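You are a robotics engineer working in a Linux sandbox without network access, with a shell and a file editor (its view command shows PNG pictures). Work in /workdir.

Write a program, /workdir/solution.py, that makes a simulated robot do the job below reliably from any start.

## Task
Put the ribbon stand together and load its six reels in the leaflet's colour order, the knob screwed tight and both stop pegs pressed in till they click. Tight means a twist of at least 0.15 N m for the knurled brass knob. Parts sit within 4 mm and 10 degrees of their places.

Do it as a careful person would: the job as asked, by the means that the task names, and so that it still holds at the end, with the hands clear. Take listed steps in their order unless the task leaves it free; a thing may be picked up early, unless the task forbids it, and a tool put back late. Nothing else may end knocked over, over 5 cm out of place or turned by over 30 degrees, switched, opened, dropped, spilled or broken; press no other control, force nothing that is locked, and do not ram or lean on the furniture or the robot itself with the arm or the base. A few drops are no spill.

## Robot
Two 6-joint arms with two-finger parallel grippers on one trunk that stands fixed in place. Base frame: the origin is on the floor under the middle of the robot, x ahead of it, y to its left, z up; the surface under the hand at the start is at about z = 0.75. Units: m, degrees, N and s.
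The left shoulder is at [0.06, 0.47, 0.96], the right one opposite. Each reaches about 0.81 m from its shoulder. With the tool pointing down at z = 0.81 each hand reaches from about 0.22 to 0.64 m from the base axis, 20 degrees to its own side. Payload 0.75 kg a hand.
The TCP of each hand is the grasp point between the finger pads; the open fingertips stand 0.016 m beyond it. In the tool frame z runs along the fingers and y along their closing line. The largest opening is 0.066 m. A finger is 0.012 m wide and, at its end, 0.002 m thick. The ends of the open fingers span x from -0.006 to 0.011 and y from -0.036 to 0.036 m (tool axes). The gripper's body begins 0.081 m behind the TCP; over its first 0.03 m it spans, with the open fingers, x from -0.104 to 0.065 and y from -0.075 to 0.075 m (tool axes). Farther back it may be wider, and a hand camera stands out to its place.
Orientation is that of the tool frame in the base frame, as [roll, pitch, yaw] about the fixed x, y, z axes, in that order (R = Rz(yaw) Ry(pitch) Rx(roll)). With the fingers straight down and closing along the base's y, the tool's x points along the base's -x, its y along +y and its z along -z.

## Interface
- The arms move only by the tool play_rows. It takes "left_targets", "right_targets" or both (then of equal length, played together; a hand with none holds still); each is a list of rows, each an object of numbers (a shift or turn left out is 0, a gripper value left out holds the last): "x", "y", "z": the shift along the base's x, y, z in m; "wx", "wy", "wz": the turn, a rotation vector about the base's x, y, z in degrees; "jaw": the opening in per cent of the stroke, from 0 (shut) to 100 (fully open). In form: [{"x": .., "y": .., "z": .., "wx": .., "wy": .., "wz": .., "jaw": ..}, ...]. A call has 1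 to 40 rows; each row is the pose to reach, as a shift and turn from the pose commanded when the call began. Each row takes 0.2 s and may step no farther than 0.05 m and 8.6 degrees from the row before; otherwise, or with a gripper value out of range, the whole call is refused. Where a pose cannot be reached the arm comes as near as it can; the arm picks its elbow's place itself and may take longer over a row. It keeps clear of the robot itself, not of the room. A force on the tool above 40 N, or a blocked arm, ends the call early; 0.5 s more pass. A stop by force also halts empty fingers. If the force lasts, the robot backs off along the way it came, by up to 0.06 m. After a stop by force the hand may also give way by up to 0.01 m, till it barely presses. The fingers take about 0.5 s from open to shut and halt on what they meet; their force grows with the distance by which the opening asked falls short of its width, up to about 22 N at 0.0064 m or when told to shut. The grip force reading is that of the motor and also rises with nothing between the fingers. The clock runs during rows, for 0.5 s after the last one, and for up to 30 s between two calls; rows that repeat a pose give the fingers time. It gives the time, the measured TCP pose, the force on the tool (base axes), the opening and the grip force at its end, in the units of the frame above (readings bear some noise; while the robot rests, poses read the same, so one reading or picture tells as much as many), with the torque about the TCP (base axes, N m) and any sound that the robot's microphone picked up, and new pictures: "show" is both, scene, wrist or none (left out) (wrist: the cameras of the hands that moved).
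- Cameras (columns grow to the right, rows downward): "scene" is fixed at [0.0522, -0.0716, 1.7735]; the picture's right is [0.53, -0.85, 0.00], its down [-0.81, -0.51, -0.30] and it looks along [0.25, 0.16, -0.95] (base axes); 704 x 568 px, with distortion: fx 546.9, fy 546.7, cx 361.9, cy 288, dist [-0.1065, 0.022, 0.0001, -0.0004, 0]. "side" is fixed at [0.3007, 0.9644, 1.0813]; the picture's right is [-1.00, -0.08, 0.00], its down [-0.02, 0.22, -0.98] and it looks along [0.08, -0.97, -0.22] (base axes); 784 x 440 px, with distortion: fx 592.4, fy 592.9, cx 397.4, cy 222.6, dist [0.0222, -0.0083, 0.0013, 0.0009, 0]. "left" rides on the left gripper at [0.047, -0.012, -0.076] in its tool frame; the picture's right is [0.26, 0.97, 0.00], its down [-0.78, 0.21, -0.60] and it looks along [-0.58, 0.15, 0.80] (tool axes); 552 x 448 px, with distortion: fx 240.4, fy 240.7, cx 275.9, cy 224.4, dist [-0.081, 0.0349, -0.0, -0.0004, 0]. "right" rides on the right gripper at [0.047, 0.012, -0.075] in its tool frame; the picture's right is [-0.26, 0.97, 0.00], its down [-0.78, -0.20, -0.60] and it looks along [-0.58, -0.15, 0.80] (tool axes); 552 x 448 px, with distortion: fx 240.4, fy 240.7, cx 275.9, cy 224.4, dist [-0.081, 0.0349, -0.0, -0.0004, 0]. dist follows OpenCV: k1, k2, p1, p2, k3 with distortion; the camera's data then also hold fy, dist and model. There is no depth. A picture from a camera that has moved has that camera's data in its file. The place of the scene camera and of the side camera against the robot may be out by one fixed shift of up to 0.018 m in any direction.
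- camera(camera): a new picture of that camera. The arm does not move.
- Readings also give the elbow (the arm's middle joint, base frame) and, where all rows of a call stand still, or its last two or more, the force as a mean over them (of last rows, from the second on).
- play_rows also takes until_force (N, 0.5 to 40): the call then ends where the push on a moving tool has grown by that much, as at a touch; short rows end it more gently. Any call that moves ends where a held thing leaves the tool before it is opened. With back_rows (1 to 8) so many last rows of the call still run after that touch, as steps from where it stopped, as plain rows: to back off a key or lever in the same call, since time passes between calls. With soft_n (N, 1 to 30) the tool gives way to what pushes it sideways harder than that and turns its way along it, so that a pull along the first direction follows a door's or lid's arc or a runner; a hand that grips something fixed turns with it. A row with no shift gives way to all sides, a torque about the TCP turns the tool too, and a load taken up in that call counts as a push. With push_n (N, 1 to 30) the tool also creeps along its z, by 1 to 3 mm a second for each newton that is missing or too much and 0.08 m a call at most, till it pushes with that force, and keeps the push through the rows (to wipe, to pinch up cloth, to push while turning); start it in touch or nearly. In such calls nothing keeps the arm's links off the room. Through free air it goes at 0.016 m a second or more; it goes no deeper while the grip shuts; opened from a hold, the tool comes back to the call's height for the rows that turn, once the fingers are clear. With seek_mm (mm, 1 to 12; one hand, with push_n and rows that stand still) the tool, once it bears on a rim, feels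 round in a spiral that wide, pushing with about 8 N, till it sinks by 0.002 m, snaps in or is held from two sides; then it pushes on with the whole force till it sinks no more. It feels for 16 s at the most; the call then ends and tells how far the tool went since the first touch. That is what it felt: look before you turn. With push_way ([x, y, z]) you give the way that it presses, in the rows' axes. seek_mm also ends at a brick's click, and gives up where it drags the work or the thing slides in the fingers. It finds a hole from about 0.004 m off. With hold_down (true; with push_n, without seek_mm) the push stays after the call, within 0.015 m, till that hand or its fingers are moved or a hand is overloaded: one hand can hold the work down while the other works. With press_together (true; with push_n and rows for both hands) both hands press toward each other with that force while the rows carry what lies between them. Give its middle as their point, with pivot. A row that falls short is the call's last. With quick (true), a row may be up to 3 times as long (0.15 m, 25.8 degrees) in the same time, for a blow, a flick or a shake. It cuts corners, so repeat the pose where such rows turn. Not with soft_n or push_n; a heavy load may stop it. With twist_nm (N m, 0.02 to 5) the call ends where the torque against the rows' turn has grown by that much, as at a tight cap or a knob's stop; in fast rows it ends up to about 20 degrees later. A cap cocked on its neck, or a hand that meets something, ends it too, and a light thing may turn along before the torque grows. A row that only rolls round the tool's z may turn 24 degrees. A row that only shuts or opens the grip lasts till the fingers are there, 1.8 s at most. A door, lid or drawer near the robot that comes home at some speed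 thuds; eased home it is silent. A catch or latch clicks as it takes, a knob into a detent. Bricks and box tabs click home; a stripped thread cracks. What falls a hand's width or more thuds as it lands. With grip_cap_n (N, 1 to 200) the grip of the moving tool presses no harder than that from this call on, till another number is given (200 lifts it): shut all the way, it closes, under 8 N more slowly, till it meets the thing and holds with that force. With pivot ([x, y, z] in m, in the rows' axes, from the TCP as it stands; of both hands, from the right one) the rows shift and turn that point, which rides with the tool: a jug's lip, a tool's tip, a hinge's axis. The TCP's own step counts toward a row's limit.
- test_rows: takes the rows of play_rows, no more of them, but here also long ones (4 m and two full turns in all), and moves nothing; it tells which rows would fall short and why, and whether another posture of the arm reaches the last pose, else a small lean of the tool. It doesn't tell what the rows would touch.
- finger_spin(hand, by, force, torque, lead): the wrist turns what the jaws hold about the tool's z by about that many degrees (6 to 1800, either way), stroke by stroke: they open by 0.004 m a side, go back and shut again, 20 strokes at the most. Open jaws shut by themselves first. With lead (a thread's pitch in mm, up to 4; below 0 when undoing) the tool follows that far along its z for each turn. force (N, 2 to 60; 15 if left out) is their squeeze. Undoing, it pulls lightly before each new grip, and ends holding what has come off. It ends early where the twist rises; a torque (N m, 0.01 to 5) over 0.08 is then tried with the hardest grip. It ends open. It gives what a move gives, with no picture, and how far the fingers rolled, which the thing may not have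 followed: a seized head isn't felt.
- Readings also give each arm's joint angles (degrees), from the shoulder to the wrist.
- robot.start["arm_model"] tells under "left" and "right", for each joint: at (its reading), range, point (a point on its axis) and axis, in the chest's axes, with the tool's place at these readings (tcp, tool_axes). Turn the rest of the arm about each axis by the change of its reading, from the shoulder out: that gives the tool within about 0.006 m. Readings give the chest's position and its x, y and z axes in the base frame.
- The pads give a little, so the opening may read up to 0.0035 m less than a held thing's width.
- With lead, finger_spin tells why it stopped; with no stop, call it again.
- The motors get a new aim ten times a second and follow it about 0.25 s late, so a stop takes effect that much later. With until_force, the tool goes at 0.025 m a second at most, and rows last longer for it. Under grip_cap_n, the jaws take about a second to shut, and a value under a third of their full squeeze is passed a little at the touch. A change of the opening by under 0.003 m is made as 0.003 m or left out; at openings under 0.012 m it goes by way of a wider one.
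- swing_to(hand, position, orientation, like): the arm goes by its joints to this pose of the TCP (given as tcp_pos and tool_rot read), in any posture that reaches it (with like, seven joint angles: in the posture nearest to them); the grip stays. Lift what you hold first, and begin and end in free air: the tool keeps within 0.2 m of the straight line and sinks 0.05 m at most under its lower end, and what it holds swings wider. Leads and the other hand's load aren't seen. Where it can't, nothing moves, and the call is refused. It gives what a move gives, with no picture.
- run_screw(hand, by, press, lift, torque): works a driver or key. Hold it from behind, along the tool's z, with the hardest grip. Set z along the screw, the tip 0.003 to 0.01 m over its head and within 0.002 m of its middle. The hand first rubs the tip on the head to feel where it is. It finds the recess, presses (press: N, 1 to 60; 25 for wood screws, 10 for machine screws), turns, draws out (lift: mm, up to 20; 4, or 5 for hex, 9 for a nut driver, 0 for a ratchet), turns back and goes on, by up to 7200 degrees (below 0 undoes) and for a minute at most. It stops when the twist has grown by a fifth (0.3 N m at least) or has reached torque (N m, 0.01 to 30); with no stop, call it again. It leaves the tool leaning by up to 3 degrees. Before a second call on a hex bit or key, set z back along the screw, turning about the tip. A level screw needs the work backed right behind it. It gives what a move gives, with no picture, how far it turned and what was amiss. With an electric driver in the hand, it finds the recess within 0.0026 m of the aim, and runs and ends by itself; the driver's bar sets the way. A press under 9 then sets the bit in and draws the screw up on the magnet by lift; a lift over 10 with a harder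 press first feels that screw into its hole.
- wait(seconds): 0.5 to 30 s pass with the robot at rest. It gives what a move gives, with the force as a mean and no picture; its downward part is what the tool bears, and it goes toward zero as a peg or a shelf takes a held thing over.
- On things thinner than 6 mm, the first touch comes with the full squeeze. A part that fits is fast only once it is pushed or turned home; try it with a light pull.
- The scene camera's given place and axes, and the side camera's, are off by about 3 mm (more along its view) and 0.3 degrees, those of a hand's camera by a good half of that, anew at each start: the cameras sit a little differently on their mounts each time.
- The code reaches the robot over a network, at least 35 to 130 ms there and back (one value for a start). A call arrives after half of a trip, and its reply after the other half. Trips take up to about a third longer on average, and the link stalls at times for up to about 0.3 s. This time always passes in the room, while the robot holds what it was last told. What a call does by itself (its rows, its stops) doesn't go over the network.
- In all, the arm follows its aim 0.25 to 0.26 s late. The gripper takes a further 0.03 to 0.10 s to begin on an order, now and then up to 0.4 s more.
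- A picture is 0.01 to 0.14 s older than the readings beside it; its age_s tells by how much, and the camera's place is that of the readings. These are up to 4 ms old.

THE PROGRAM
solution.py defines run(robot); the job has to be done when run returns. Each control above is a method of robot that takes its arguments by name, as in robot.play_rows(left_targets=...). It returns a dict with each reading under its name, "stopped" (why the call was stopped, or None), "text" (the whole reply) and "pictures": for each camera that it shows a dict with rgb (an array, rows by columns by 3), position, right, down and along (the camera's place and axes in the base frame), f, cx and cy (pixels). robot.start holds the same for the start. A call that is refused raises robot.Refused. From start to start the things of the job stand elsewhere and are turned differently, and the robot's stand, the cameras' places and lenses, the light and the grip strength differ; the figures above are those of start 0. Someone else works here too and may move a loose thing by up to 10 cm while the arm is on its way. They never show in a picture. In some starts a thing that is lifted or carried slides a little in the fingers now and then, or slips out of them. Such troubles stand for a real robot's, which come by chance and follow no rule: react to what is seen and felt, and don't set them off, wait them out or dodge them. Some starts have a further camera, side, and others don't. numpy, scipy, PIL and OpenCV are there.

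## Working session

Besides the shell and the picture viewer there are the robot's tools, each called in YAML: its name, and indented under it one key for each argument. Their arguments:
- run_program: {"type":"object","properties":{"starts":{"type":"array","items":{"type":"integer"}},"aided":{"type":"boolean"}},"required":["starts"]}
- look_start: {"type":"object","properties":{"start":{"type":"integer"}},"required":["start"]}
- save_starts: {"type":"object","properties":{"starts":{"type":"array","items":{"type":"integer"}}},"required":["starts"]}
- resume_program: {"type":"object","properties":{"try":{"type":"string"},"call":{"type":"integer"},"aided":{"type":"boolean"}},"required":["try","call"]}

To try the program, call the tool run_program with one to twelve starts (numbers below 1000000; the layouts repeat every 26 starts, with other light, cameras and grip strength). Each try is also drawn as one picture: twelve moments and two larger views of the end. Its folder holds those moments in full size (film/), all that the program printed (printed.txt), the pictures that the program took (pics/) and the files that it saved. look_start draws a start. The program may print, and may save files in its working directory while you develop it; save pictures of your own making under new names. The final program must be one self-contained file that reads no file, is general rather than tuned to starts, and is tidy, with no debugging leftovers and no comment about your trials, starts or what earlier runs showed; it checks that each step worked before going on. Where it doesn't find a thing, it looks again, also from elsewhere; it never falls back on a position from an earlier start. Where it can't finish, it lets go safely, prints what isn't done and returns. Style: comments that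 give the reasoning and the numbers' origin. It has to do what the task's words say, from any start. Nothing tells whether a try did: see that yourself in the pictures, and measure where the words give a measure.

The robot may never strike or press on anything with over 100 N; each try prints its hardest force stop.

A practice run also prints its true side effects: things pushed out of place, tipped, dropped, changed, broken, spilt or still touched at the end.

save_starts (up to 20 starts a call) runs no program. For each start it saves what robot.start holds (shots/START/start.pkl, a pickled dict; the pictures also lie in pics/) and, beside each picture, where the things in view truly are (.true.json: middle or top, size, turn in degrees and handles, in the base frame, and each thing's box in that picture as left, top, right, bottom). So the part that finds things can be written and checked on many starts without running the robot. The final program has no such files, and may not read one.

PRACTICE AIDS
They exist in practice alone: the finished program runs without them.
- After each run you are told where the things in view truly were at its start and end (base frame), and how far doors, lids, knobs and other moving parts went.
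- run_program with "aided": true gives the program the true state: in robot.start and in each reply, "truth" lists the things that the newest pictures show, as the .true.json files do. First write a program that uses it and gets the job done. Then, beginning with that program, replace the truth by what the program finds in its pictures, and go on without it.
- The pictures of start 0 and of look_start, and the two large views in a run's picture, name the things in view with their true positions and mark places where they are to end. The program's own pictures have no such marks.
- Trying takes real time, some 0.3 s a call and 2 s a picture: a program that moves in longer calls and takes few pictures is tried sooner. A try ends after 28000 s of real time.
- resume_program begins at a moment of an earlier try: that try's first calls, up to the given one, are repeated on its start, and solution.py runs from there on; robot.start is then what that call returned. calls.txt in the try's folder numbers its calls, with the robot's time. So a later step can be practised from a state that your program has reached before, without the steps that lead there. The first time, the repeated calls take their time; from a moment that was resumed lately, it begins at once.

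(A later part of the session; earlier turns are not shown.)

```bash
cd /workdir; cat src/a_geom.py src/b_fit.py
```

```text
import copy
import math
from collections import namedtuple
from functools import cached_property, partial
from itertools import product

import cv2
import numpy as np
from scipy import ndimage
from scipy.optimize import least_squares, linear_sum_assignment
from scipy.spatial.transform import Rotation

# ---------------------------------------------------------------------------
# Geometry helpers. A pose is a 4 x 4 matrix; lengths in m, angles in degrees.
# ---------------------------------------------------------------------------
UP = np.array([0.0, 0.0, 1.0])


def vec(*values):
    return np.array(values, float)


def norm(v):
    return math.sqrt(float(np.dot(v, v)))


def unit(v):
    return np.asarray(v, float) / max(norm(v), 1e-12)


def wrap(angle):
    return (angle + 180.0) % 360.0 - 180.0


def heading(angle):
    return vec(math.cos(math.radians(angle)), math.sin(math.radians(angle)), 0.0)


def bearing(v):
    return np.degrees(np.arctan2(v[..., 1], v[..., 0]))


def angle_between(a, b):
    return math.degrees(math.acos(max(-1.0, min(1.0, unit(a) @ unit(b)))))


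def rot(rotvec):
    return cv2.Rodrigues(np.radians(np.asarray(rotvec, float)))[0]


def rotvec(R):
    return Rotation.from_matrix(R).as_rotvec(degrees=True)


def about(axis, angle):
    """The rotation about axis 0, 1 or 2. Like pose, inv, forward and inverse, it takes one or many."""
    c, s = np.cos(np.radians(angle)), np.sin(np.radians(angle))
    i, j = (axis + 1) % 3, (axis + 2) % 3
    R = np.zeros(np.shape(angle) + (3, 3))
    R[..., axis, axis], R[..., i, i], R[..., j, j], R[..., j, i], R[..., i, j] = 1.0, c, c, s, -s
    return R


rot_x, rot_y, rot_z = (partial(about, axis) for axis in range(3))


def turn_onto(a, b):
    """The smallest rotation that takes direction a to direction b."""
    return rot(unit(np.cross(a, b)) * angle_between(a, b))


def pose(R=None, p=(0, 0, 0)):
    R = np.eye(3) if R is None else R
    T = np.zeros(np.broadcast_shapes(R.shape[:-2], np.shape(p)[:-1]) + (4, 4))
    T[..., :3, :3], T[..., :3, 3], T[..., 3, 3] = R, p, 1.0
    return T


def inv(T):
    return np.linalg.inv(T)


def apply(T, points):
    return np.asarray(points, float) @ T[:3, :3].T + T[:3, 3]


def shifted(T, shift):
    return pose(T[..., :3, :3], T[..., :3, 3] + shift)


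def turned(T, R, pivot=(0, 0, 0)):
    """T turned by R (base axes) about its own point `pivot`."""
    R = R @ T[:3, :3]
    return pose(R, apply(T, pivot) - R @ np.asarray(pivot, float))


def between(A, B, share):
    """The pose that lies `share` of the way from A to B."""
    return pose(rot(share * rotvec(B[:3, :3] @ A[:3, :3].T)) @ A[:3, :3], A[:3, 3] + share * (B[:3, 3] - A[:3, 3]))


def gap(A, B):
    """Distance and angle between two poses."""
    return norm(A[:3, 3] - B[:3, 3]), norm(rotvec(A[:3, :3] @ B[:3, :3].T))


def frame(z, x):
    """Rotation whose z axis is z and whose x axis lies as near to x as it can."""
    z = unit(z)
    x = unit(np.asarray(x, float) - z * (z @ x))
    return np.column_stack([x, np.cross(z, x), z])


# ---------------------------------------------------------------------------
# Arm kinematics. Link lengths and ranges are those of robot.start["arm_model"];
# its third joint is locked and left out.
# ---------------------------------------------------------------------------
SIDE = {"left": 1.0, "right": -1.0}
UPPER_ARM = vec(0.0595, 0.0, 0.3)
FOREARM = 0.3
WRIST_TO_TCP = 0.2
JOINT_LOW = vec(-175, -104, 2, -175, -105, -175)
JOINT_HIGH = vec(175, 70, 178, 175, 126, 175)


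def shoulder(hand):
    return vec(0.06, 0.47 * SIDE[hand], 0.96)


def forward(hand, q):
    """Tool pose, elbow and wrist for six joint angles."""
    s = SIDE[hand]
    R = rot_z(-s * q[..., 0])
    elbow = shoulder(hand) + R @ rot_y(q[..., 1]) @ UPPER_ARM
    R = R @ rot_y(q[..., 1] + q[..., 2])
    wrist = elbow + FOREARM * R[..., 2]
    R = R @ rot_z(-s * q[..., 3]) @ rot_y(q[..., 4]) @ rot_z(-s * q[..., 5])
    return pose(R, wrist + WRIST_TO_TCP * R[..., 2]), elbow, wrist


def inverse(hand, T):
    """The elbow-up posture with the wrist bent forward that reaches T, ranges unchecked.

    Out of reach it gives a straight elbow, which lies outside the range that is used.
    """
    def arccos(x):
        return np.degrees(np.arccos(np.clip(x, -1.0, 1.0)))

    s = SIDE[hand]
    w = T[..., :3, 3] - WRIST_TO_TCP * T[..., :3, 2] - shoulder(hand)
    upper, reach = norm(UPPER_ARM), np.linalg.norm(w, axis=-1)
    crank = arccos(UPPER_ARM[2] / upper)
    elbow = crank + arccos((reach ** 2 - upper ** 2 - FOREARM ** 2) / (2 * upper * FOREARM))
    lift = arccos(w[..., 2] / reach) - crank - arccos((reach ** 2 + upper ** 2 - FOREARM ** 2) / (2 * upper * reach))
    M = np.swapaxes(rot_z(bearing(w)) @ rot_y(lift + elbow), -1, -2) @ T[..., :3, :3]
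    spin = bearing(M[..., 2, :] * (-1, 1, 1))
    return np.stack([-s * bearing(w), lift, elbow, -s * bearing(M[..., 2]), arccos(M[..., 2, 2]), -s * spin], -1)
# ---------------------------------------------------------------------------
# Pictures, and fitting the edges of a known shape to them.
# ---------------------------------------------------------------------------
class Picture:
    """One camera picture with its lens and the place that the robot gives for it."""

    def __init__(self, data):
        self.rgb = np.asarray(data["rgb"], np.float32)
        self.soft = cv2.GaussianBlur(self.rgb, (0, 0), 0.7)
        self.height, self.width = self.rgb.shape[:2]
        self.f = float(data["f"])
        self.K = np.array([[self.f, 0, data["cx"]], [0, data.get("fy", self.f), data["cy"]], [0, 0, 1]])
        self.dist = np.array(data.get("dist", np.zeros(5)), float)
        self.place = pose(frame(data["along"], data["right"]), data["position"])
        self.hidden = np.zeros((self.height, self.width), bool)

    def showing(self, rgb):
        """The same view with other pixels, and nothing masked."""
        other = copy.copy(self)
        other.__dict__.pop("slopes", None)
        other.rgb, other.soft, other.hidden = rgb, cv2.GaussianBlur(rgb, (0, 0), 0.7), np.zeros_like(self.hidden)
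        return other

    @cached_property
    def slopes(self):
        """The colours' slopes along columns and rows, as a share of the brightness."""
        image = cv2.GaussianBlur(self.rgb, (0, 0), 1.8)
        scale = ~self.hidden[..., None] / (image.mean(2, keepdims=True) + 20.0)
        return [(np.gradient(image, axis=k) * scale).astype(np.float32) for k in (1, 0)]

    def project(self, points):
        """Pixels of points given in the camera's axes."""
        points = np.asarray(points, float)
        xy = np.clip(points[..., :2] / np.maximum(points[..., 2:], 1e-4), -2.5, 2.5)
        x, y = xy[..., 0], xy[..., 1]
        k1, k2, p1, p2, k3 = self.dist
        r2 = x * x + y * y
        gain = 1 + r2 * (k1 + r2 * (k2 + r2 * k3))
        u = x * gain + 2 * p1 * x * y + p2 * (r2 + 2 * x * x)
        v = y * gain + 2 * p2 * x * y + p1 * (r2 + 2 * y * y)
        return np.stack([self.K[0, 0] * u + self.K[0, 2], self.K[1, 1] * v + self.K[1, 2]], -1)

    def rays(self, pixels):
        """Directions (z = 1) in the camera's axes for pixels."""
        xy = cv2.undistortPoints(np.asarray(pixels, float).reshape(-1, 1, 2), self.K, self.dist)[:, 0]
        return np.column_stack([xy, np.ones(len(xy))])

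    def sample(self, image, pixels):
        pixels = np.asarray(pixels, np.float32)
        return cv2.remap(image, pixels[..., 0], pixels[..., 1], cv2.INTER_LINEAR, borderMode=cv2.BORDER_REPLICATE)

    def shows(self, pixels):
        """Which pixels lie inside the picture and off the fingers."""
        u, v = np.rint(pixels[..., 0]).astype(int), np.rint(pixels[..., 1]).astype(int)
        inside = (u > 2) & (v > 2) & (u < self.width - 3) & (v < self.height - 3)
        return inside & ~self.hidden[np.clip(v, 0, self.height - 1), np.clip(u, 0, self.width - 1)]


# Which way the colour (R, G, B) changes on leaving one stuff for another.
# Red against blue tells wood from the grey table without heeding shadows.
ANY_STEP = vec(0, 0, 0)
LIGHTER = vec(0.45, 0.45, 0.45)
COOLER = vec(-1.0, 0.2, 0.8)


def colour_step(inside, outside):
    if inside == outside:
        return ANY_STEP
    if (inside, outside) == ("beech", "walnut"):
        return -LIGHTER
    if inside == "steel":
        return -COOLER if outside in ("walnut", "beech") else ANY_STEP
    if inside == "brass":
        return vec(-0.3, -0.5, 1.0) if outside == "table" else ANY_STEP
    if inside in ("walnut", "beech") and outside in ("table", "steel"):
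        return COOLER
    return ANY_STEP


# A box from `low` to `high`, or (with `axis`) a round rod between them.
Solid = namedtuple("Solid", "low high stuff axis radius sides rounded", defaults=(None, 0.0, False, 0.0))


class Shape:
    """A part as boxes and round rods along its own axes, with flat marks on their faces."""

    def __init__(self, spacing=0.002):
        self.spacing = spacing
        self.solids = []
        self.fixed = []

    def _add(self, points, along, face_a, face_b, out, solid, step):
        columns = [np.broadcast_to(c, points.shape) for c in (points, along, face_a, face_b, out, step)]
        self.fixed.append(np.column_stack(columns + [np.full(len(points), solid)]))

    def _between(self, a, b):
        count = max(2, int(norm(b - a) / self.spacing))
        return a + np.outer((np.arange(count) + 0.5) / count, b - a)

    def _around(self, axis, radius):
        count = max(20, int(2 * math.pi * radius / self.spacing))
        turn = np.arange(count) * 2 * math.pi / count
        radial = np.zeros((count, 3))
        radial[:, (axis + 1) % 3], radial[:, (axis + 2) % 3] = np.cos(turn), np.sin(turn)
        return radial, np.cross(np.eye(3)[axis], radial)

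    def box(self, low, high, stuff, edges=True):
        ends = np.array([low, high], float)
        self.solids.append(Solid(*ends, stuff))
        for i, j, k in ((0, 1, 2), (1, 2, 0), (2, 0, 1)) if edges else ():
            for a, b in product((0, 1), repeat=2):
                line = ends.copy()
                line[:, j], line[:, k] = ends[a, j], ends[b, k]
                face_a, face_b = np.eye(3)[j] * (2 * a - 1), np.eye(3)[k] * (2 * b - 1)
                self._add(self._between(*line), np.eye(3)[i], face_a, face_b, face_a + face_b,
                          len(self.solids) - 1, ANY_STEP)
        return self

    def rod(self, axis, start, length, radius, stuff, rims=(0, 1), sides=True, rounded=0.0):
        """Rounded rims lie that much further in, and show as an edge only in outline."""
        start = np.array(start, float)
        direction = np.eye(3)[axis]
        self.solids.append(Solid(start, start + length * direction, stuff, axis, radius, sides, rounded))
        radial, along = self._around(axis, radius)
        for end in rims:
            cap = direction * (2 * end - 1)
            points = start + end * length * direction + radius * radial - rounded * (cap + radial)
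            self._add(points, along, cap, radial, cap + radial, len(self.solids) - 1, ANY_STEP)
        return self

    def ring(self, centre, axis, facing, radius, step):
        """A circle drawn on a face; `step` is the change of colour going outward."""
        radial, along = self._around(axis, radius)
        face = facing * np.eye(3)[axis]
        self._add(np.array(centre, float) + radius * radial, along, face, face, radial, -1, step)

    def line(self, a, b, face, out, step):
        """A straight edge drawn on a face; `step` is the change of colour going toward `out`."""
        self._add(self._between(a, b), unit(b - a), face, face, unit(out), -1, step)

    def patch(self, centre, half_a, half_b, face, step):
        """A rectangle drawn on a face."""
        centre, half_a, half_b = (np.array(v, float) for v in (centre, half_a, half_b))
        for out, along in ((half_a, half_b), (-half_a, half_b), (half_b, half_a), (-half_b, half_a)):
            self.line(centre + out - along, centre + out + along, face, out, step)

    def distance(self, points):
        """How far points lie outside the shape."""
        least = np.inf
        for s in self.solids:
            beyond = list(np.moveaxis(np.abs(points - (s.low + s.high) / 2) - (s.high - s.low) / 2, -1, 0))
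            if s.axis is not None:
                beyond = [beyond.pop(s.axis), np.hypot(*beyond) - s.radius]
            outside = np.sqrt(sum(np.maximum(b, 0) ** 2 for b in beyond))
            least = np.minimum(least, outside + np.minimum(np.max(beyond, axis=0), 0))
        return least

    @cached_property
    def size(self):
        """No point of the shape lies further than this from its origin."""
        return max(norm(np.maximum(np.abs(s.low), np.abs(s.high))) + s.radius for s in self.solids)

    def apparent(self, X):
        """Half the angle that the shape fills at most, seen at pose X."""
        return 180.0 if self.size > norm(X[:3, 3]) else math.degrees(math.asin(self.size / norm(X[:3, 3])))

    @cached_property
    def balls(self):
        """Balls (x, y, z, radius) that roughly fill the shape."""
        balls = []
        for s in self.solids:
            half = np.maximum((s.high - s.low) / 2, s.radius * (np.arange(3) != s.axis))
            radius = max(half.min(), 0.004)
            room = np.maximum(half - radius, 0)
            for offset in product(*(np.linspace(-r, r, int(np.ceil(r / radius / 1.5)) + 1) for r in room)):
                balls.append((*((s.low + s.high) / 2 + offset), radius))
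        return np.array(balls)

    def spans(self, eye, rays):
        """Where each ray (eye + t * ray) enters and leaves each solid; row 0 stands for no solid."""
        rays = np.where(np.abs(rays) < 1e-9, 1e-9, rays)
        enter, leave = [np.full(len(rays), np.inf)], [np.full(len(rays), -np.inf)]
        for s in self.solids:
            t = np.stack([(s.low - eye) / rays, (s.high - eye) / rays])
            if s.axis is None:
                near, far = t.min(0).max(1), t.max(0).min(1)
            else:
                across = [k for k in range(3) if k != s.axis]
                o, d = (eye - s.low)[across], rays[:, across]
                a, b = (d * d).sum(1), d @ o
                root = b * b - a * (o @ o - s.radius ** 2)
                half = np.where(root > 0, np.sqrt(np.abs(root)), -1.0)
                near = np.maximum((-b - half) / a, t.min(0)[:, s.axis])
                far = np.minimum((-b + half) / a, t.max(0)[:, s.axis])
            hit = (far > near) & (far > 0)
            enter.append(np.where(hit, near, np.inf))
            leave.append(np.where(hit, far, -np.inf))
        return np.array(enter), np.array(leave)

    def hides(self, eye, points):
        """Which points lie behind the shape; a graze of under 1 mm is an edge of its own."""
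        rays = points - eye
        length = np.linalg.norm(rays, axis=1)
        enter, leave = self.spans(eye, rays / length[:, None])
        return (np.minimum(leave, length) - enter > 0.001).any(0)

    def edges(self, eye):
        """The edge points that face `eye`: place, direction, outward side, colour step and solid.

        The solid is -1 for all points but those of the outline.
        """
        rows = list(self.fixed)
        for index, s in enumerate(self.solids):
            if not s.sides:
                continue
            direction = np.eye(3)[s.axis]
            toward = (eye - s.low) * (1 - direction)
            cos = s.radius / norm(toward)
            for sign in (-1, 1) if cos < 1 else ():
                out = cos * unit(toward) + sign * math.sqrt(1 - cos * cos) * np.cross(direction, unit(toward))
                points = self._between(s.low, s.high) + s.radius * out
                columns = (points, direction, toward, -toward, out, ANY_STEP)
                rows.append(np.column_stack([np.broadcast_to(c, points.shape) for c in columns]
                                            + [np.full(len(points), index)]))
        rows = np.vstack(rows)
        points, along, face_a, face_b, out, step = np.split(rows[:, :18], 6, axis=1)
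        solid = rows[:, 18].astype(int)
        view = (eye - points) / np.linalg.norm(eye - points, axis=1)[:, None]
        front_a, front_b = (face_a * view).sum(1), (face_b * view).sum(1)
        outline = (front_a > 0) != (front_b > 0)
        rounded = np.array([s.rounded for s in self.solids] + [0.0])[solid]
        keep = np.where(solid < 0, front_a > 0.15, outline | ((front_a > 0) & (rounded == 0)))
        keep &= np.abs((along * view).sum(1)) < 0.97
        keep[keep] = ~self.hides(eye, (points + rounded[:, None] * out)[keep])
        return points[keep], along[keep], out[keep], step[keep], np.where(outline, solid, -1)[keep]


def visible_edges(picture, shape, X, screens=()):
    """Edge points of `shape` at pose X (camera axes), with their pixels and outward picture normals.

    `screens` are (shape, pose) pairs of other things that may stand in front or behind.
    """
    points, along, out, step, solid = shape.edges(inv(X)[:3, 3])
    seen = apply(X, points)
    pixels = picture.project(seen)
    keep = (seen[:, 2] > 0.02) & picture.shows(pixels)
    for other, Y in screens:
        keep[keep] = ~other.hides(inv(Y)[:3, 3], apply(inv(Y), seen[keep]))
    points, along, out, step, solid, pixels = (a[keep] for a in (points, along, out, step, solid, pixels))
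    past = apply(X, points + 0.001 * out)
    layers = [(shape, X), *screens]
    stuffs = [stuff for other, _ in layers for stuff in ["table"] + [s.stuff for s in other.solids]]
    behind = np.vstack([other.spans(inv(Y)[:3, 3], past @ Y[:3, :3])[0] for other, Y in layers]).argmin(0)
    for own, other in set(zip(solid[solid >= 0], behind[solid >= 0])):
        step[(solid == own) & (behind == other)] = colour_step(shape.solids[own].stuff, stuffs[other])
    tangent = picture.project(apply(X, points + 1e-4 * along)) - pixels
    stretch = np.linalg.norm(tangent, axis=1) + 1e-9
    normal = tangent[:, ::-1] * (1, -1) / stretch[:, None]
    normal *= np.sign(((picture.project(apply(X, points + 1e-4 * out)) - pixels) * normal).sum(1) + 1e-12)[:, None]
    # Points closer than 3 px share their error, so they count for less; so do edges of unknown colours.
    weight = np.minimum(1.0, stretch * 1e4 * shape.spacing / 3.0) * np.where(step.any(1), 1.0, 0.5)
    return points, pixels, normal, step, weight


def edge_profiles(picture, pixels, normal, step, offsets):
    """How strongly the expected colour step shows at each offset along each normal."""
    spots = pixels[:, None] + offsets[None, :, None] * normal[:, None]
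    side = normal[:, None, ::-1] * (1, -1)
    colours = sum(picture.sample(picture.soft, spots + k * side) for k in (-1, 0, 1)) / 3
    slope = np.gradient(colours, offsets, axis=1)
    response = np.where(step.any(1)[:, None], (slope * step[:, None]).sum(2), 0.6 * np.linalg.norm(slope, axis=2))
    return response * picture.shows(spots), colours.mean(2)


def twist(X, delta):
    """X moved by a turn (rad) and a shift (m) given in its own axes."""
    return X @ pose(cv2.Rodrigues(delta[:3])[0], delta[3:])


class Fit:
    """A fitted pose in the camera's axes, the share of the expected edges that were found, and their amount."""

    def __init__(self, X, share=0.0, amount=0.0):
        self.X, self.share, self.amount = X, share, amount


def fit_shape(picture, shape, X, spread, reaches=(8, 5, 3, 2, 2), screens=(), prior=None):
    """Refine pose X (camera axes) so that the shape's edges lie on the picture's.

    `spread` gives how far the pose may stray from `prior` (X if left out): three turns in
    degrees and three shifts in m, in the shape's axes. `reaches` are the search widths in px.
    """
    prior = X if prior is None else prior
    stiffness = 1.0 / np.concatenate([np.radians(spread[:3]), spread[3:]]) ** 2
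    result = Fit(X)
    for reach in reaches:
        points, pixels, normal, step, weight = visible_edges(picture, shape, X, screens)
        if len(points) < 8:
            return Fit(X)
        offsets = np.arange(-reach - 1, reach + 1.01, 0.5)
        response, light = edge_profiles(picture, pixels, normal, step, offsets)
        contrast = response / (light + 20.0)
        peak = np.zeros(response.shape, bool)
        peak[:, 1:-1] = (response[:, 1:-1] >= response[:, :-2]) & (response[:, 1:-1] > response[:, 2:])
        # A step of 1.5 % of the brightness per px stands clear of the grain.
        merit = np.where(peak & (contrast > 0.015), contrast / (np.abs(contrast) + 0.06), 0.0)
        best = (merit * np.exp(-0.5 * (offsets / (0.8 * reach)) ** 2)).argmax(1).clip(1, len(offsets) - 2)
        rows = np.arange(len(best))
        a, b, c = (response[rows, best + k] for k in (-1, 0, 1))
        found = offsets[best] + 0.25 * np.clip((a - c) / np.minimum(a - 2 * b + c, -1e-6), -1, 1)
        trust = weight * merit[rows, best]
        goal = (pixels * normal).sum(1) + found
        probes = [twist(X, d) for d in np.eye(6) * 1e-5]
        J = np.column_stack([((picture.project(apply(P, points)) - pixels) * normal).sum(1) / 1e-5 for P in probes])
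        for scale in (0.6 * reach, 0.4 * reach, 0.25 * reach):
            miss = goal - (picture.project(apply(X, points)) * normal).sum(1)
            w = trust / (1 + (miss / max(scale, 0.6)) ** 2) ** 2 / 0.5 ** 2
            away = inv(prior) @ X
            away = np.concatenate([cv2.Rodrigues(away[:3, :3])[0][:, 0], away[:3, :3].T @ away[:3, 3]])
            H = J.T @ (J * w[:, None]) + np.diag(stiffness)
            X = twist(X, np.linalg.solve(H, J.T @ (w * miss) - stiffness * away))
        amount = float(weight[(trust > 0) & (np.abs(miss) < 1.0)].sum())
        result = Fit(X, amount / weight.sum(), amount)
    return result


def slide_search(picture, shape, X, reach, screens=(), count=1):
    """Poses near X, turned about the camera, whose edges best meet the picture's within `reach` px."""
    points, pixels, normal, step, weight = visible_edges(picture, shape, X, screens)
    if len(points) < 8:
        return [X]
    every = slice(None, None, max(1, len(points) // 150))
    seen, normal, step, weight = apply(X, points[every]), normal[every], step[every], weight[every]
    axes = frame(seen.mean(0), (1, 0, 0))
    grid = np.arange(-reach, reach + 0.1, 2.0)
    turns = np.stack(np.meshgrid(grid, grid), -1).reshape(-1, 2) / picture.f
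    turns = Rotation.from_rotvec(turns @ axes[:, :2].T).as_matrix()
    spots = picture.project(seen @ turns.transpose(0, 2, 1))
    slope = sum(picture.sample(picture.slopes[k], spots) * normal[:, k, None] for k in (0, 1))
    contrast = np.where(step.any(1), np.maximum((slope * step).sum(2), 0), 0.6 * np.linalg.norm(slope, axis=2))
    score = ((contrast / (contrast + 0.03)) @ weight).reshape(len(grid), -1)
    tops = np.flatnonzero(score == ndimage.maximum_filter(score, 5))
    return [pose(turns[k]) @ X for k in tops[np.argsort(-score.ravel()[tops])][:count]]
```

```bash
cd /workdir; cat src/c_parts.py src/d_find.py
```

```text
# ---------------------------------------------------------------------------
# The kit's parts and the robot's fingers, as measured in close pictures.
# ---------------------------------------------------------------------------
TABLE = 0.75
PLATE_TOP = 0.023   # the plate stands on 3 mm feet
SEAT = 0.115        # top of the post, above the table
STUD_TOP = 0.141
HUB_HEIGHT = 0.016
BAR_AXIS = SEAT + HUB_HEIGHT / 2
BAR_END, PEG_HOLE, ROD_RADIUS = 0.113, 0.104, 0.006
REEL_PLACES = (0.028, 0.0545, 0.081)    # from the bar's middle, to scale off the leaflet's view from above
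REEL_RADIUS, REEL_WIDTH, BORE_RADIUS = 0.027, 0.024, 0.0065
KNOB_RADIUS, KNOB_HEIGHT = 0.0109, 0.0168
PEG_RADIUS, PEG_HEAD, PEG_PIN = 0.0065, 0.0157, 0.0104
PEG_TIP = vec(0, 0, -PEG_HEAD / 2 - PEG_PIN)


def stand_shape():
    """Origin under the post on the table, x along the plate, the label toward -y."""
    shape = Shape()
    shape.box((-0.0996, -0.0495, 0.0035), (0.0996, 0.0495, PLATE_TOP), "walnut")
    shape.box((-0.0119, -0.0169, PLATE_TOP), (0.0119, 0.0169, SEAT), "walnut")
    shape.box((-0.0119, -0.0169, SEAT), (0.0119, -0.011, SEAT + 0.006), "walnut")
    shape.box((-0.0119, 0.011, SEAT), (0.0119, 0.0169, SEAT + 0.006), "walnut")
    shape.patch((0, -0.035, PLATE_TOP), (0.0405, 0, 0), (0, 0.0072, 0), UP, -LIGHTER)
    shape.patch((0, -0.0495, 0.013), (0.0405, 0, 0), (0, 0, 0.007), vec(0, -1, 0), -LIGHTER)
    return shape.rod(2, (0, 0, SEAT), STUD_TOP - SEAT, 0.0028, "steel", rims=(1,))


def bar_shape():
    """Origin in the middle of the hub, x along the bar, z along its holes."""
    shape = Shape().box((-0.013, -0.010, -HUB_HEIGHT / 2), (0.013, 0.010, HUB_HEIGHT / 2), "beech")
    for end in (-1, 1):
        # Each arm ends in a 3 mm chamfer; a thinner stub stands for it.
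        shape.rod(0, (0.013 if end > 0 else -0.110, 0, 0), 0.097, ROD_RADIUS, "beech", rims=())
        shape.rod(0, (0.110 if end > 0 else -BAR_END, 0, 0), 0.003, 0.0037, "beech", rims=(int(end > 0),), sides=False)
        shape.ring((end * PEG_HOLE, 0, ROD_RADIUS - 0.0001), 2, 1, 0.0018, LIGHTER)
    shape.ring((0, 0, HUB_HEIGHT / 2), 2, 1, 0.0032, LIGHTER)
    return shape


def reel_shape():
    """Origin in the middle, z along the bore. Each white flange bears a ring in the ribbon's colour."""
    shape = Shape().rod(2, (0, 0, -REEL_WIDTH / 2), REEL_WIDTH, REEL_RADIUS, "card", rims=(), sides=False)
    rings = ((REEL_RADIUS, ANY_STEP), (0.02275, LIGHTER), (0.013, -LIGHTER), (BORE_RADIUS, LIGHTER))
    for face, (radius, step) in product((-1, 1), rings):
        shape.ring((0, 0, face * REEL_WIDTH / 2), 2, face, radius, step)
    return shape


def knob_shape():
    """Origin in the middle, the closed end toward +z."""
    return Shape(0.0012).rod(2, (0, 0, -KNOB_HEIGHT / 2), KNOB_HEIGHT, KNOB_RADIUS, "brass", rounded=0.0003)


def peg_shape():
    """Origin in the middle of the head, the pin toward -z."""
    shape = Shape(0.001).rod(2, (0, 0, -PEG_HEAD / 2), PEG_HEAD, PEG_RADIUS, "walnut", rounded=0.0003)
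    return shape.rod(2, PEG_TIP, PEG_PIN, 0.00185, "steel", rims=(0,), rounded=0.0002)


def block_shape():
    """The kit's spare block with two holes, which stays where it is. Origin in the middle."""
    shape = Shape().box((-0.04, -0.015, -0.008), (0.04, 0.015, 0.008), "beech")
    for end in (-1, 1):
        shape.ring((end * 0.025, 0, 0.008), 2, 1, 0.0018, LIGHTER)
    return shape


# One finger as two convex pieces: x, distance outward of half the opening, z (tool axes).
# The inner faces toe in by 5 degrees, so the grip lies near the tips, 4 mm off the tool's z axis.
FINGER_BLADE = np.array([(-0.0004, 0, 0.016), (0.0094, 0, 0.016), (-0.0004, 0.002, 0.016), (0.0094, 0.002, 0.016),
                         (-0.024, 0.006, -0.053), (0.0215, 0.005, -0.036), (-0.024, 0.024, -0.053),
                         (0.0215, 0.021, -0.036), (0.0165, 0.012, -0.015)])
FINGER_ROOT = np.array([(x, y, z) for y in (0.006, 0.024) for x, z in (
    (0.021, -0.036), (0.029, -0.044), (0.032, -0.054), (0.029, -0.062), (-0.020, -0.080), (-0.024, -0.053))])


def on_finger(points, sign, width):
    return np.asarray(points) * (1, sign, 1) + (0, sign * width / 2, 0)


def finger_outline(width):
    """The fingers' straight edges that a hand camera sees dark against the table."""
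    shape = Shape(0.001)
    for sign in (-1, 1):
        back, front, heel, outer, shin = on_finger(
            [(-0.0004, 0, 0.016), (0.0094, 0, 0.016), (-0.0164, 0.0041, -0.030),
             (0.0088, 0.0018, 0.0135), (0.0165, 0.0114, -0.015)], sign, width)
        face = vec(0.5, -0.4 * sign, -0.7)
        shape.line(back + 0.05 * (heel - back), heel, face, vec(-1, -sign, 0), LIGHTER)
        shape.line(back + 0.1 * (front - back), back + 0.9 * (front - back), face, UP, LIGHTER)
        shape.line(outer + (0.0012, 0, 0), shin, face, vec(1, 0, 0), LIGHTER)
    return shape


def finger_mask(picture, mount, width):
    """The pixels that the fingers cover, with 3 px to spare."""
    mask = np.zeros(picture.hidden.shape, np.uint8)
    for sign in (-1, 1):
        for piece in (FINGER_BLADE, FINGER_ROOT):
            corners = apply(inv(mount), on_finger(piece, sign, width))
            share = np.linspace(0, 1, 5)[:, None, None, None]
            points = (share * corners[:, None] + (1 - share) * corners[None]).reshape(-1, 3)
            hull = cv2.convexHull(np.rint(picture.project(points[points[:, 2] > 0.004])).astype(np.int32))
            cv2.fillConvexPoly(mask, hull, 1)
    return cv2.dilate(mask, cv2.getStructuringElement(cv2.MORPH_ELLIPSE, (7, 7))) > 0


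# ---------------------------------------------------------------------------
# How each kind of part lies on the table, and how it may be taken from there.
# ---------------------------------------------------------------------------
# Colours as log(R/G), log(B/G) and log brightness, each less the table's. Brass may glint.
TONES = dict(purple=[(0.29, 0.75, -0.5)], blue=[(-0.38, 0.55, -0.25)], green=[(-0.42, -0.34, -0.35)],
             yellow=[(0.08, -0.6, 0.15)], pink=[(0.27, 0.1, 0.1)], red=[(1.03, 0.09, -0.6)],
             walnut=[(0.34, -0.22, -0.6)], beech=[(0.25, -0.36, -0.09)],
             brass=[(0.29, -1.04, -0.5), (0.1, -0.6, 0.3), (0.05, -0.15, 0.55)])
RIBBONS = ("purple", "blue", "green", "yellow", "pink", "red")
ALL_ROUND = tuple(range(0, 360, 15))
LYING = frame((-1, 0, 0), UP)       # a round part on its side, its -z end toward +x

# `part` is the part's pose in tool axes. Only a `final` hold suits the way onto the stand.
Hold = namedtuple("Hold", "part cost final")


def tool_turn(direction, tilt=0.0, lean=0.0):
    """The fingers down, then tilted toward `direction` (camera low) and leant across it."""
    return rot_z(direction) @ rot_y(-tilt) @ rot_x(lean) @ np.diag([-1.0, 1.0, -1.0])


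class Rest:
    """One way to lie on the table, at yaw 0.

    From above it shows as a `blob` (length, width, height). A search tries `turns` of the
    blob's yaw; `spins` are the yaws at which the part is the same as before.
    """

    def __init__(self, turn, height, blob, turns=(0,), spins=(0,)):
        self.pose, self.blob, self.turns, self.spins = pose(turn, (0, 0, height)), blob, turns, spins
        self.holds = []

    def at(self, x, y, yaw):
        return pose(rot_z(yaw), np.stack(np.broadcast_arrays(x, y, TABLE), -1)) @ self.pose

    def taken(self, directions, tilts, lowest, final=False, cost=0.0, lean=0.0, across=0.004, height=None):
        """Add holds, the earlier tilts preferred, whose fingertips stay `lowest` above the table.

        The part's middle (or its point at `height`) lies at tool x = `across`, at most 8 mm into the fingers.
        """
        point = self.pose[:3, 3] if height is None else vec(0, 0, height)
        for direction, (rank, tilt) in product(directions, enumerate(tilts)):
            R = tool_turn(direction, tilt, lean)
            dip = min((FINGER_BLADE[:2, 0] - across) * R[2, 0])
            depth = max(0.008, FINGER_BLADE[0, 2] + (point[2] + dip - lowest) / R[2, 2])
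            tool = pose(R, point - R @ (across, 0, depth))
            self.holds.append(Hold(inv(tool) @ self.pose, cost + 0.15 * rank, final))
        return self


# `widths` are the openings that a good grip reads, `opening` is the one to approach with,
# and `share` is the least share of its edges that a picture must show to count.
Kind = namedtuple("Kind", "shape rests widths opening share", defaults=([None], None, None, 0.4))

# The camera or its bracket meets the table at tilts past 48 and -42 degrees.
STAND = Kind(stand_shape(), [
    Rest(None, 0.0, (0.2, 0.1, PLATE_TOP), turns=(0, 180))
    .taken((90, -90), (45, 30, 60, 72, -45, -60, -72, 80), 0, height=0.095)
    .taken((0, 180), (45, 30, 60, 72, -45, -60, -72, 80), 0, height=0.095, cost=0.3)
    .taken((90, -90), (72, 60, -72), 0, height=0.065, cost=1.0)], (0.020, 0.036), 0.06, 0.35)

# The fingertips must stay above the post's cheeks, which reach 6 mm up the hub.
BAR = Kind(bar_shape(), [
    Rest(None, HUB_HEIGHT / 2, (0.226, 0.012, 0.012), spins=(0, 180))
    .taken((0,), (0, 12, -12, 24, -24, 36, -36), 0.0075, True)
    .taken((0,), (0, 12, -12, 24, -24), 0.0075, True, 1.0, lean=14)
    .taken((0,), (0, 12, -12, 24, -24), 0.0075, True, 1.0, lean=-14)], (0.016, 0.022), 0.032, 0.4)

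# The knob is screwed by rolling the wrist, so it lies on the tool's axis, the fingertips well above the hub.
KNOB = Kind(knob_shape(), [
    Rest(None, KNOB_HEIGHT / 2, (0.02, 0.02, 0.014), spins=ALL_ROUND)
    .taken((0,), (0,), 0.006, True, across=0.001)
    .taken((0,), (0, 15, 30, -15, 42, -30), 0.003)], (0.0185, 0.024), 0.038, 0.45)

# Reels and pegs go on with the tool turned by a right angle and the camera on top. The more
# they were tilted when taken, the higher the arm then stays above the table.
REEL = Kind(reel_shape(), [
    Rest(None, REEL_WIDTH / 2, (0.042, 0.042, REEL_WIDTH), spins=ALL_ROUND)
    .taken((0,), (28, 20, 36), 0.0028, True)
    .taken((0,), (0, -20, 43, -34), 0.0028, cost=0.2)], (0.049, 0.056), 0.066, 0.5)

PEG = Kind(peg_shape(), [
    Rest(LYING, PEG_RADIUS, (0.014, 0.014, 0.008), turns=tuple(range(0, 360, 30)))
    .taken((0,), (20, 28, 12, 36), 0.0024, True, across=0.0045)
    .taken((0, 180), (20, 0, 32, -20, 43, -34), 0.0024, cost=0.2, across=0.0045)
    .taken((25, -25, 155, -155), (20, 32, 43), 0.0024, cost=3.0, across=0.0045)], (0.009, 0.021), 0.028, 0.4)

BLOCK = Kind(block_shape(), [Rest(None, 0.008, (0.08, 0.03, 0.016), spins=(0, 180))])


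class Thing:
    """One part: where it is, and what carries it (nothing, an arm or another part)."""

    def __init__(self, name, kind, colour=None, place=None):
        self.name, self.kind, self.shape, self.colour = name, kind, kind.shape, colour
        self.rest, self.carrier, self.local = kind.rests[0], None, place
        self.missing = False

    @property
    def known(self):
        return self.local is not None and not self.missing

    @property
    def pose(self):
        return self.local if self.carrier is None else self.carrier.pose @ self.local

    def put(self, T, carrier=None):
        self.carrier, self.local = carrier, T if carrier is None else inv(carrier.pose) @ T

    def rides(self, carrier):
        return self.carrier is carrier or (isinstance(self.carrier, Thing) and self.carrier.rides(carrier))

    def levelled(self, T, pivot=(0, 0, 0)):
        """T turned about its own point `pivot` till it lies as the part rests."""
        return turned(T, turn_onto(T[:3, :3] @ self.rest.pose[2, :3], UP), pivot)

    def yaw(self):
        return float(bearing(self.pose[:3, :3] @ self.rest.pose[0, :3]))


# ---------------------------------------------------------------------------
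# Finding parts: a blob of the right colour and size seen from above, then a fit of its edges.
# ---------------------------------------------------------------------------
GRID = 0.002
CELLS = np.stack(np.meshgrid(np.arange(0.16, 0.80, GRID), np.arange(-0.50, 0.70, GRID), [TABLE], indexing="ij"),
                 -1)[:, :, 0]      # all of the table that a hand can reach

# How far a fit may stray from its guess: turns (degrees) about x, y, z and shifts (m) along them.
ON_TABLE = vec(1, 1, 10, 0.01, 0.01, 0.002)     # base axes; the arm's own error is the only tilt
ROUGH = vec(6, 6, 10, 0.03, 0.03, 0.03)         # base axes, before the arm's offsets are known
IN_HAND = vec(2, 6, 2, 0.003, 0.001, 0.003)     # tool axes; the pads set all but the turn about y


def cell_of(points):
    index = np.rint((points[..., :2] - CELLS[0, 0, :2]) / GRID).astype(int)
    return tuple(np.moveaxis(np.clip(index, 0, np.array(CELLS.shape[:2]) - 1), -1, 0))


def top_view(picture, height):
    """The picture's colours on the level plane `height` above the table, and where it shows that plane."""
    seen = apply(inv(picture.place), CELLS + height * UP)
    pixels = picture.project(seen)
    # Past 58 degrees off its axis the lens model folds back into the picture.
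    shown = picture.shows(pixels) & (np.hypot(seen[..., 0], seen[..., 1]) < 1.6 * seen[..., 2])
    return picture.sample(picture.soft, pixels), shown


def table_colour(pictures):
    """The commonest colour between the two arms."""
    middle = (np.abs(CELLS[..., 0] - 0.45) < 0.15) & (np.abs(CELLS[..., 1]) < 0.3)
    views = [top_view(picture, 0.0) for picture in pictures]
    return np.median(np.vstack([colours[shown & middle] for colours, shown in views]), axis=0)


def tones(colours, table):
    r, g, b = np.moveaxis(np.log(colours / table + 0.02), -1, 0)
    return np.stack([r - g, b - g, (r + g + b) / 3], -1).astype(np.float32)


def likeness(tone, colour):
    """From 0 to 1. Cameras differ in saturation, so strong colours get more leeway; shadows halve the light."""
    best = 0.0
    for a, b, v in TONES[colour]:
        hue = ((tone[..., 0] - a) ** 2 + (tone[..., 1] - b) ** 2) / (0.07 + 0.27 * math.hypot(a, b)) ** 2
        best = np.maximum(best, np.exp(-0.5 * (hue + (tone[..., 2] - v) ** 2 / 0.45 ** 2)))
    return best.astype(np.float32)


def greyness(tone):
    """From 0 to 1: how like the table the hue is, in light or shadow."""
    return np.exp(-0.5 * (tone[..., 0] ** 2 + tone[..., 1] ** 2) / 0.11 ** 2)


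def rectangle(length, width, yaw, size):
    offsets = np.arange(-size, size + 1) * GRID
    u, v = np.moveaxis(np.stack(np.meshgrid(offsets, offsets, indexing="ij"), -1) @ rot_z(yaw)[:2, :2], -1, 0)
    return (np.clip((length / 2 - np.abs(u)) / GRID + 0.5, 0, 1) * np.clip((width / 2 - np.abs(v)) / GRID + 0.5, 0, 1))


def blobs(like, ground, length, width, allowed, count):
    """The best places (x, y, yaw, score) for a rectangle that is `like` inside and has `ground` around it."""
    size = int((math.hypot(length, width) / 2 + 0.012) / GRID)
    yaws = np.arange(0, 180, min(30.0, math.degrees(0.016 / length))) if length > 1.2 * width else [0.0]
    score, best_yaw = np.zeros_like(like), np.zeros_like(like)
    for yaw in yaws:
        inside = rectangle(length, width, yaw, size)
        around = rectangle(length + 0.02, width + 0.02, yaw, size) - rectangle(length + 0.008, width + 0.008, yaw, size)
        response = cv2.filter2D(like, -1, inside / inside.sum() - around / around.sum())
        response *= 0.3 + 0.7 * cv2.filter2D(ground, -1, around / around.sum())
        best_yaw[response > score] = yaw
        score = np.maximum(score, response)
    tops = (score == ndimage.maximum_filter(score, 15)) & allowed & (score > max(0.1, 0.4 * score[allowed].max(initial=0)))
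    order = np.argsort(-score[tops])[:count]
    return np.column_stack([CELLS[tops][:, :2], best_yaw[tops], score[tops]])[order]


def covered(picture, things, height=0.0):
    """The cells (at that height) that the things hide in the picture."""
    points = (CELLS[::2, ::2] + height * UP).reshape(-1, 3)
    hidden = np.zeros(len(points), bool)
    for thing in things:
        hidden |= thing.shape.hides(apply(inv(thing.pose), picture.place[:3, 3]), apply(inv(thing.pose), points))
    hidden = hidden.reshape(CELLS[::2, ::2].shape[:2]).astype(np.uint8)
    return cv2.resize(hidden, CELLS.shape[1::-1], interpolation=cv2.INTER_NEAREST) > 0


def fit_part(picture, shape, guess, spread, reach=0.0, bodies=(), axes=np.eye(3), tries=3):
    """Fit a shape near its guessed pose, which may be `reach` m out. The fit's `pose` is in the base frame.

    `spread` is given in `axes`; `bodies` are the other things, as (shape, pose).
    """
    X = inv(picture.place) @ guess
    share = (guess[:3, :3].T @ axes) ** 2
    spread = np.sqrt(np.concatenate([share @ spread[:3] ** 2, share @ spread[3:] ** 2]))
    screens = [(other, inv(picture.place) @ T) for other, T in bodies]
    screens = [(other, Y) for other, Y in screens
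               if angle_between(X[:3, 3], Y[:3, 3]) < shape.apparent(X) + other.apparent(Y) + 3.0]
    pixels = min(40.0, reach * picture.f / norm(X[:3, 3]))
    starts = [X] + (slide_search(picture, shape, X, pixels, screens, tries) if pixels > 3 else [])
    reaches = (8, 6, 4, 3, 2, 2) if norm(X[:3, 3]) < picture.f / 1000 else (4, 3, 2, 2)
    fit = max((fit_shape(picture, shape, start, spread, reaches, screens, X) for start in starts),
              key=lambda fit: fit.amount)
    fit.pose = picture.place @ fit.X
    return fit


def fit_thing(picture, thing, guesses, spread, reach, others, axes=np.eye(3), tries=3):
    """The best fit from several guesses. Of the other things, those that it carries go with each guess."""
    fits = [fit_part(picture, thing.shape, guess, spread, reach, [
        (other.shape, guess @ inv(thing.pose) @ other.pose if other.rides(thing) else other.pose) for other in others
    ], axes, tries) for guess in guesses]
    return max(fits, key=lambda fit: fit.amount)


def colour_match(picture, thing, T):
    """How much of the part's blob has its colour if it lies at T."""
    length, width, height = thing.rest.blob
    spots = np.stack(np.meshgrid(np.linspace(-0.4, 0.4, 9) * length, np.linspace(-0.4, 0.4, 9) * width, [height]), -1)
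    pixels = picture.project(apply(inv(picture.place) @ T @ inv(thing.rest.pose), spots[:, :, 0]))
    shown = picture.shows(pixels)
    like = likeness(tones(picture.sample(picture.soft, pixels), picture.table), thing.colour)
    return float(like[shown].mean()) if shown.any() else 0.0


def search(picture, thing, others, rests, spread=ON_TABLE, within=None):
    """The best fit of a part anywhere on the table clear of the others, or `within` m of its place; or None."""
    best = None
    for rest in rests:
        length, width, height = rest.blob
        colours, shown = top_view(picture, height)
        tone = tones(colours, picture.table)
        if within:
            allowed = shown & (np.linalg.norm((CELLS - thing.pose[:3, 3])[..., :2], axis=-1) < within)
        else:
            allowed = shown & ~covered(picture, [other for other in others if not other.rides(thing)], height)
        like = likeness(tone, thing.colour) * shown
        for x, y, yaw, score in blobs(like, greyness(tone), length, width, allowed, 3):
            fit = fit_thing(picture, thing, rest.at(x, y, yaw + np.array(rest.turns)), spread, 0.012, others, tries=2)
            fit.rest, fit.merit = rest, fit.share * math.sqrt(score)
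            if fit.share > thing.kind.share and (best is None or fit.merit > best.merit):
                best = fit
    return best


# The leaflet is an A3 sheet on a desk that slopes at 60 degrees; its origin is the middle of its lower
# edge, 6 mm above the table. Its view from above is drawn to 0.635 of full size, the label toward the reader.
LEAFLET_SLOPE, PANEL, PANEL_SCALE = 59.5, vec(0.0998, 0.045, 0.0), 0.635
PANEL_HEIGHT = 0.006 + PANEL[1] * math.sin(math.radians(LEAFLET_SLOPE))


def leaflet_shape():
    shape = Shape(0.005).box((-0.212, -0.005, -0.2), (0.212, 0.3, 0.0), "card", edges=False)
    shape.patch((0, 0.1485, 0), (0.21, 0, 0), (0, 0.1485, 0), UP, -LIGHTER)
    shape.patch(PANEL, (0.069, 0, 0), (0, 0.033, 0), UP, LIGHTER)
    return shape


LEAFLET = Kind(leaflet_shape())


def read_leaflet(picture):
    """The six colours as drawn from the stand's -x end to its +x end, and the sheet's pose; or None."""
    colours, shown = top_view(picture, PANEL_HEIGHT)
    tone = tones(colours, picture.table)
    maps = np.dstack([cv2.GaussianBlur(likeness(tone, colour) * shown, (0, 0), 1.5) for colour in RIBBONS])
    places = PANEL_SCALE * np.concatenate([-vec(*REEL_PLACES[::-1]), REEL_PLACES])
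    best = (0.0,)
    for yaw in np.arange(-135.0, -44.0, 2.0):
        shifts = np.outer(places / GRID, heading(yaw))
        stack = np.array([np.roll(maps, (-round(dx), -round(dy)), (0, 1)) for dx, dy, _ in shifts])
        score = np.sqrt(stack.max(0)).sum(-1) + np.sqrt(stack.max(-1)).sum(0)
        i, j = np.unravel_index(score.argmax(), score.shape)
        best = max(best, (score[i, j], yaw, i, j, stack[:, i, j]), key=lambda entry: entry[0])
    _, yaw, i, j, match = best
    slots, order = linear_sum_assignment(-match)
    if np.sort(match[slots, order])[1] < 0.15:
        return None
    # The short row gives the yaw to some 8 degrees; the sheet's edges give it better.
    turns = [rot_z(yaw + more) @ rot_x(LEAFLET_SLOPE) for more in range(-12, 13, 3)]
    fits = [fit_part(picture, LEAFLET.shape, pose(R, CELLS[i, j] + PANEL_HEIGHT * UP - R @ PANEL),
                     vec(0.3, 0.3, 2, 0.01, 0.01, 0.002), 0.015, tries=1) for R in turns]
    return [RIBBONS[k] for k in order], max(fits, key=lambda fit: fit.amount).pose
```

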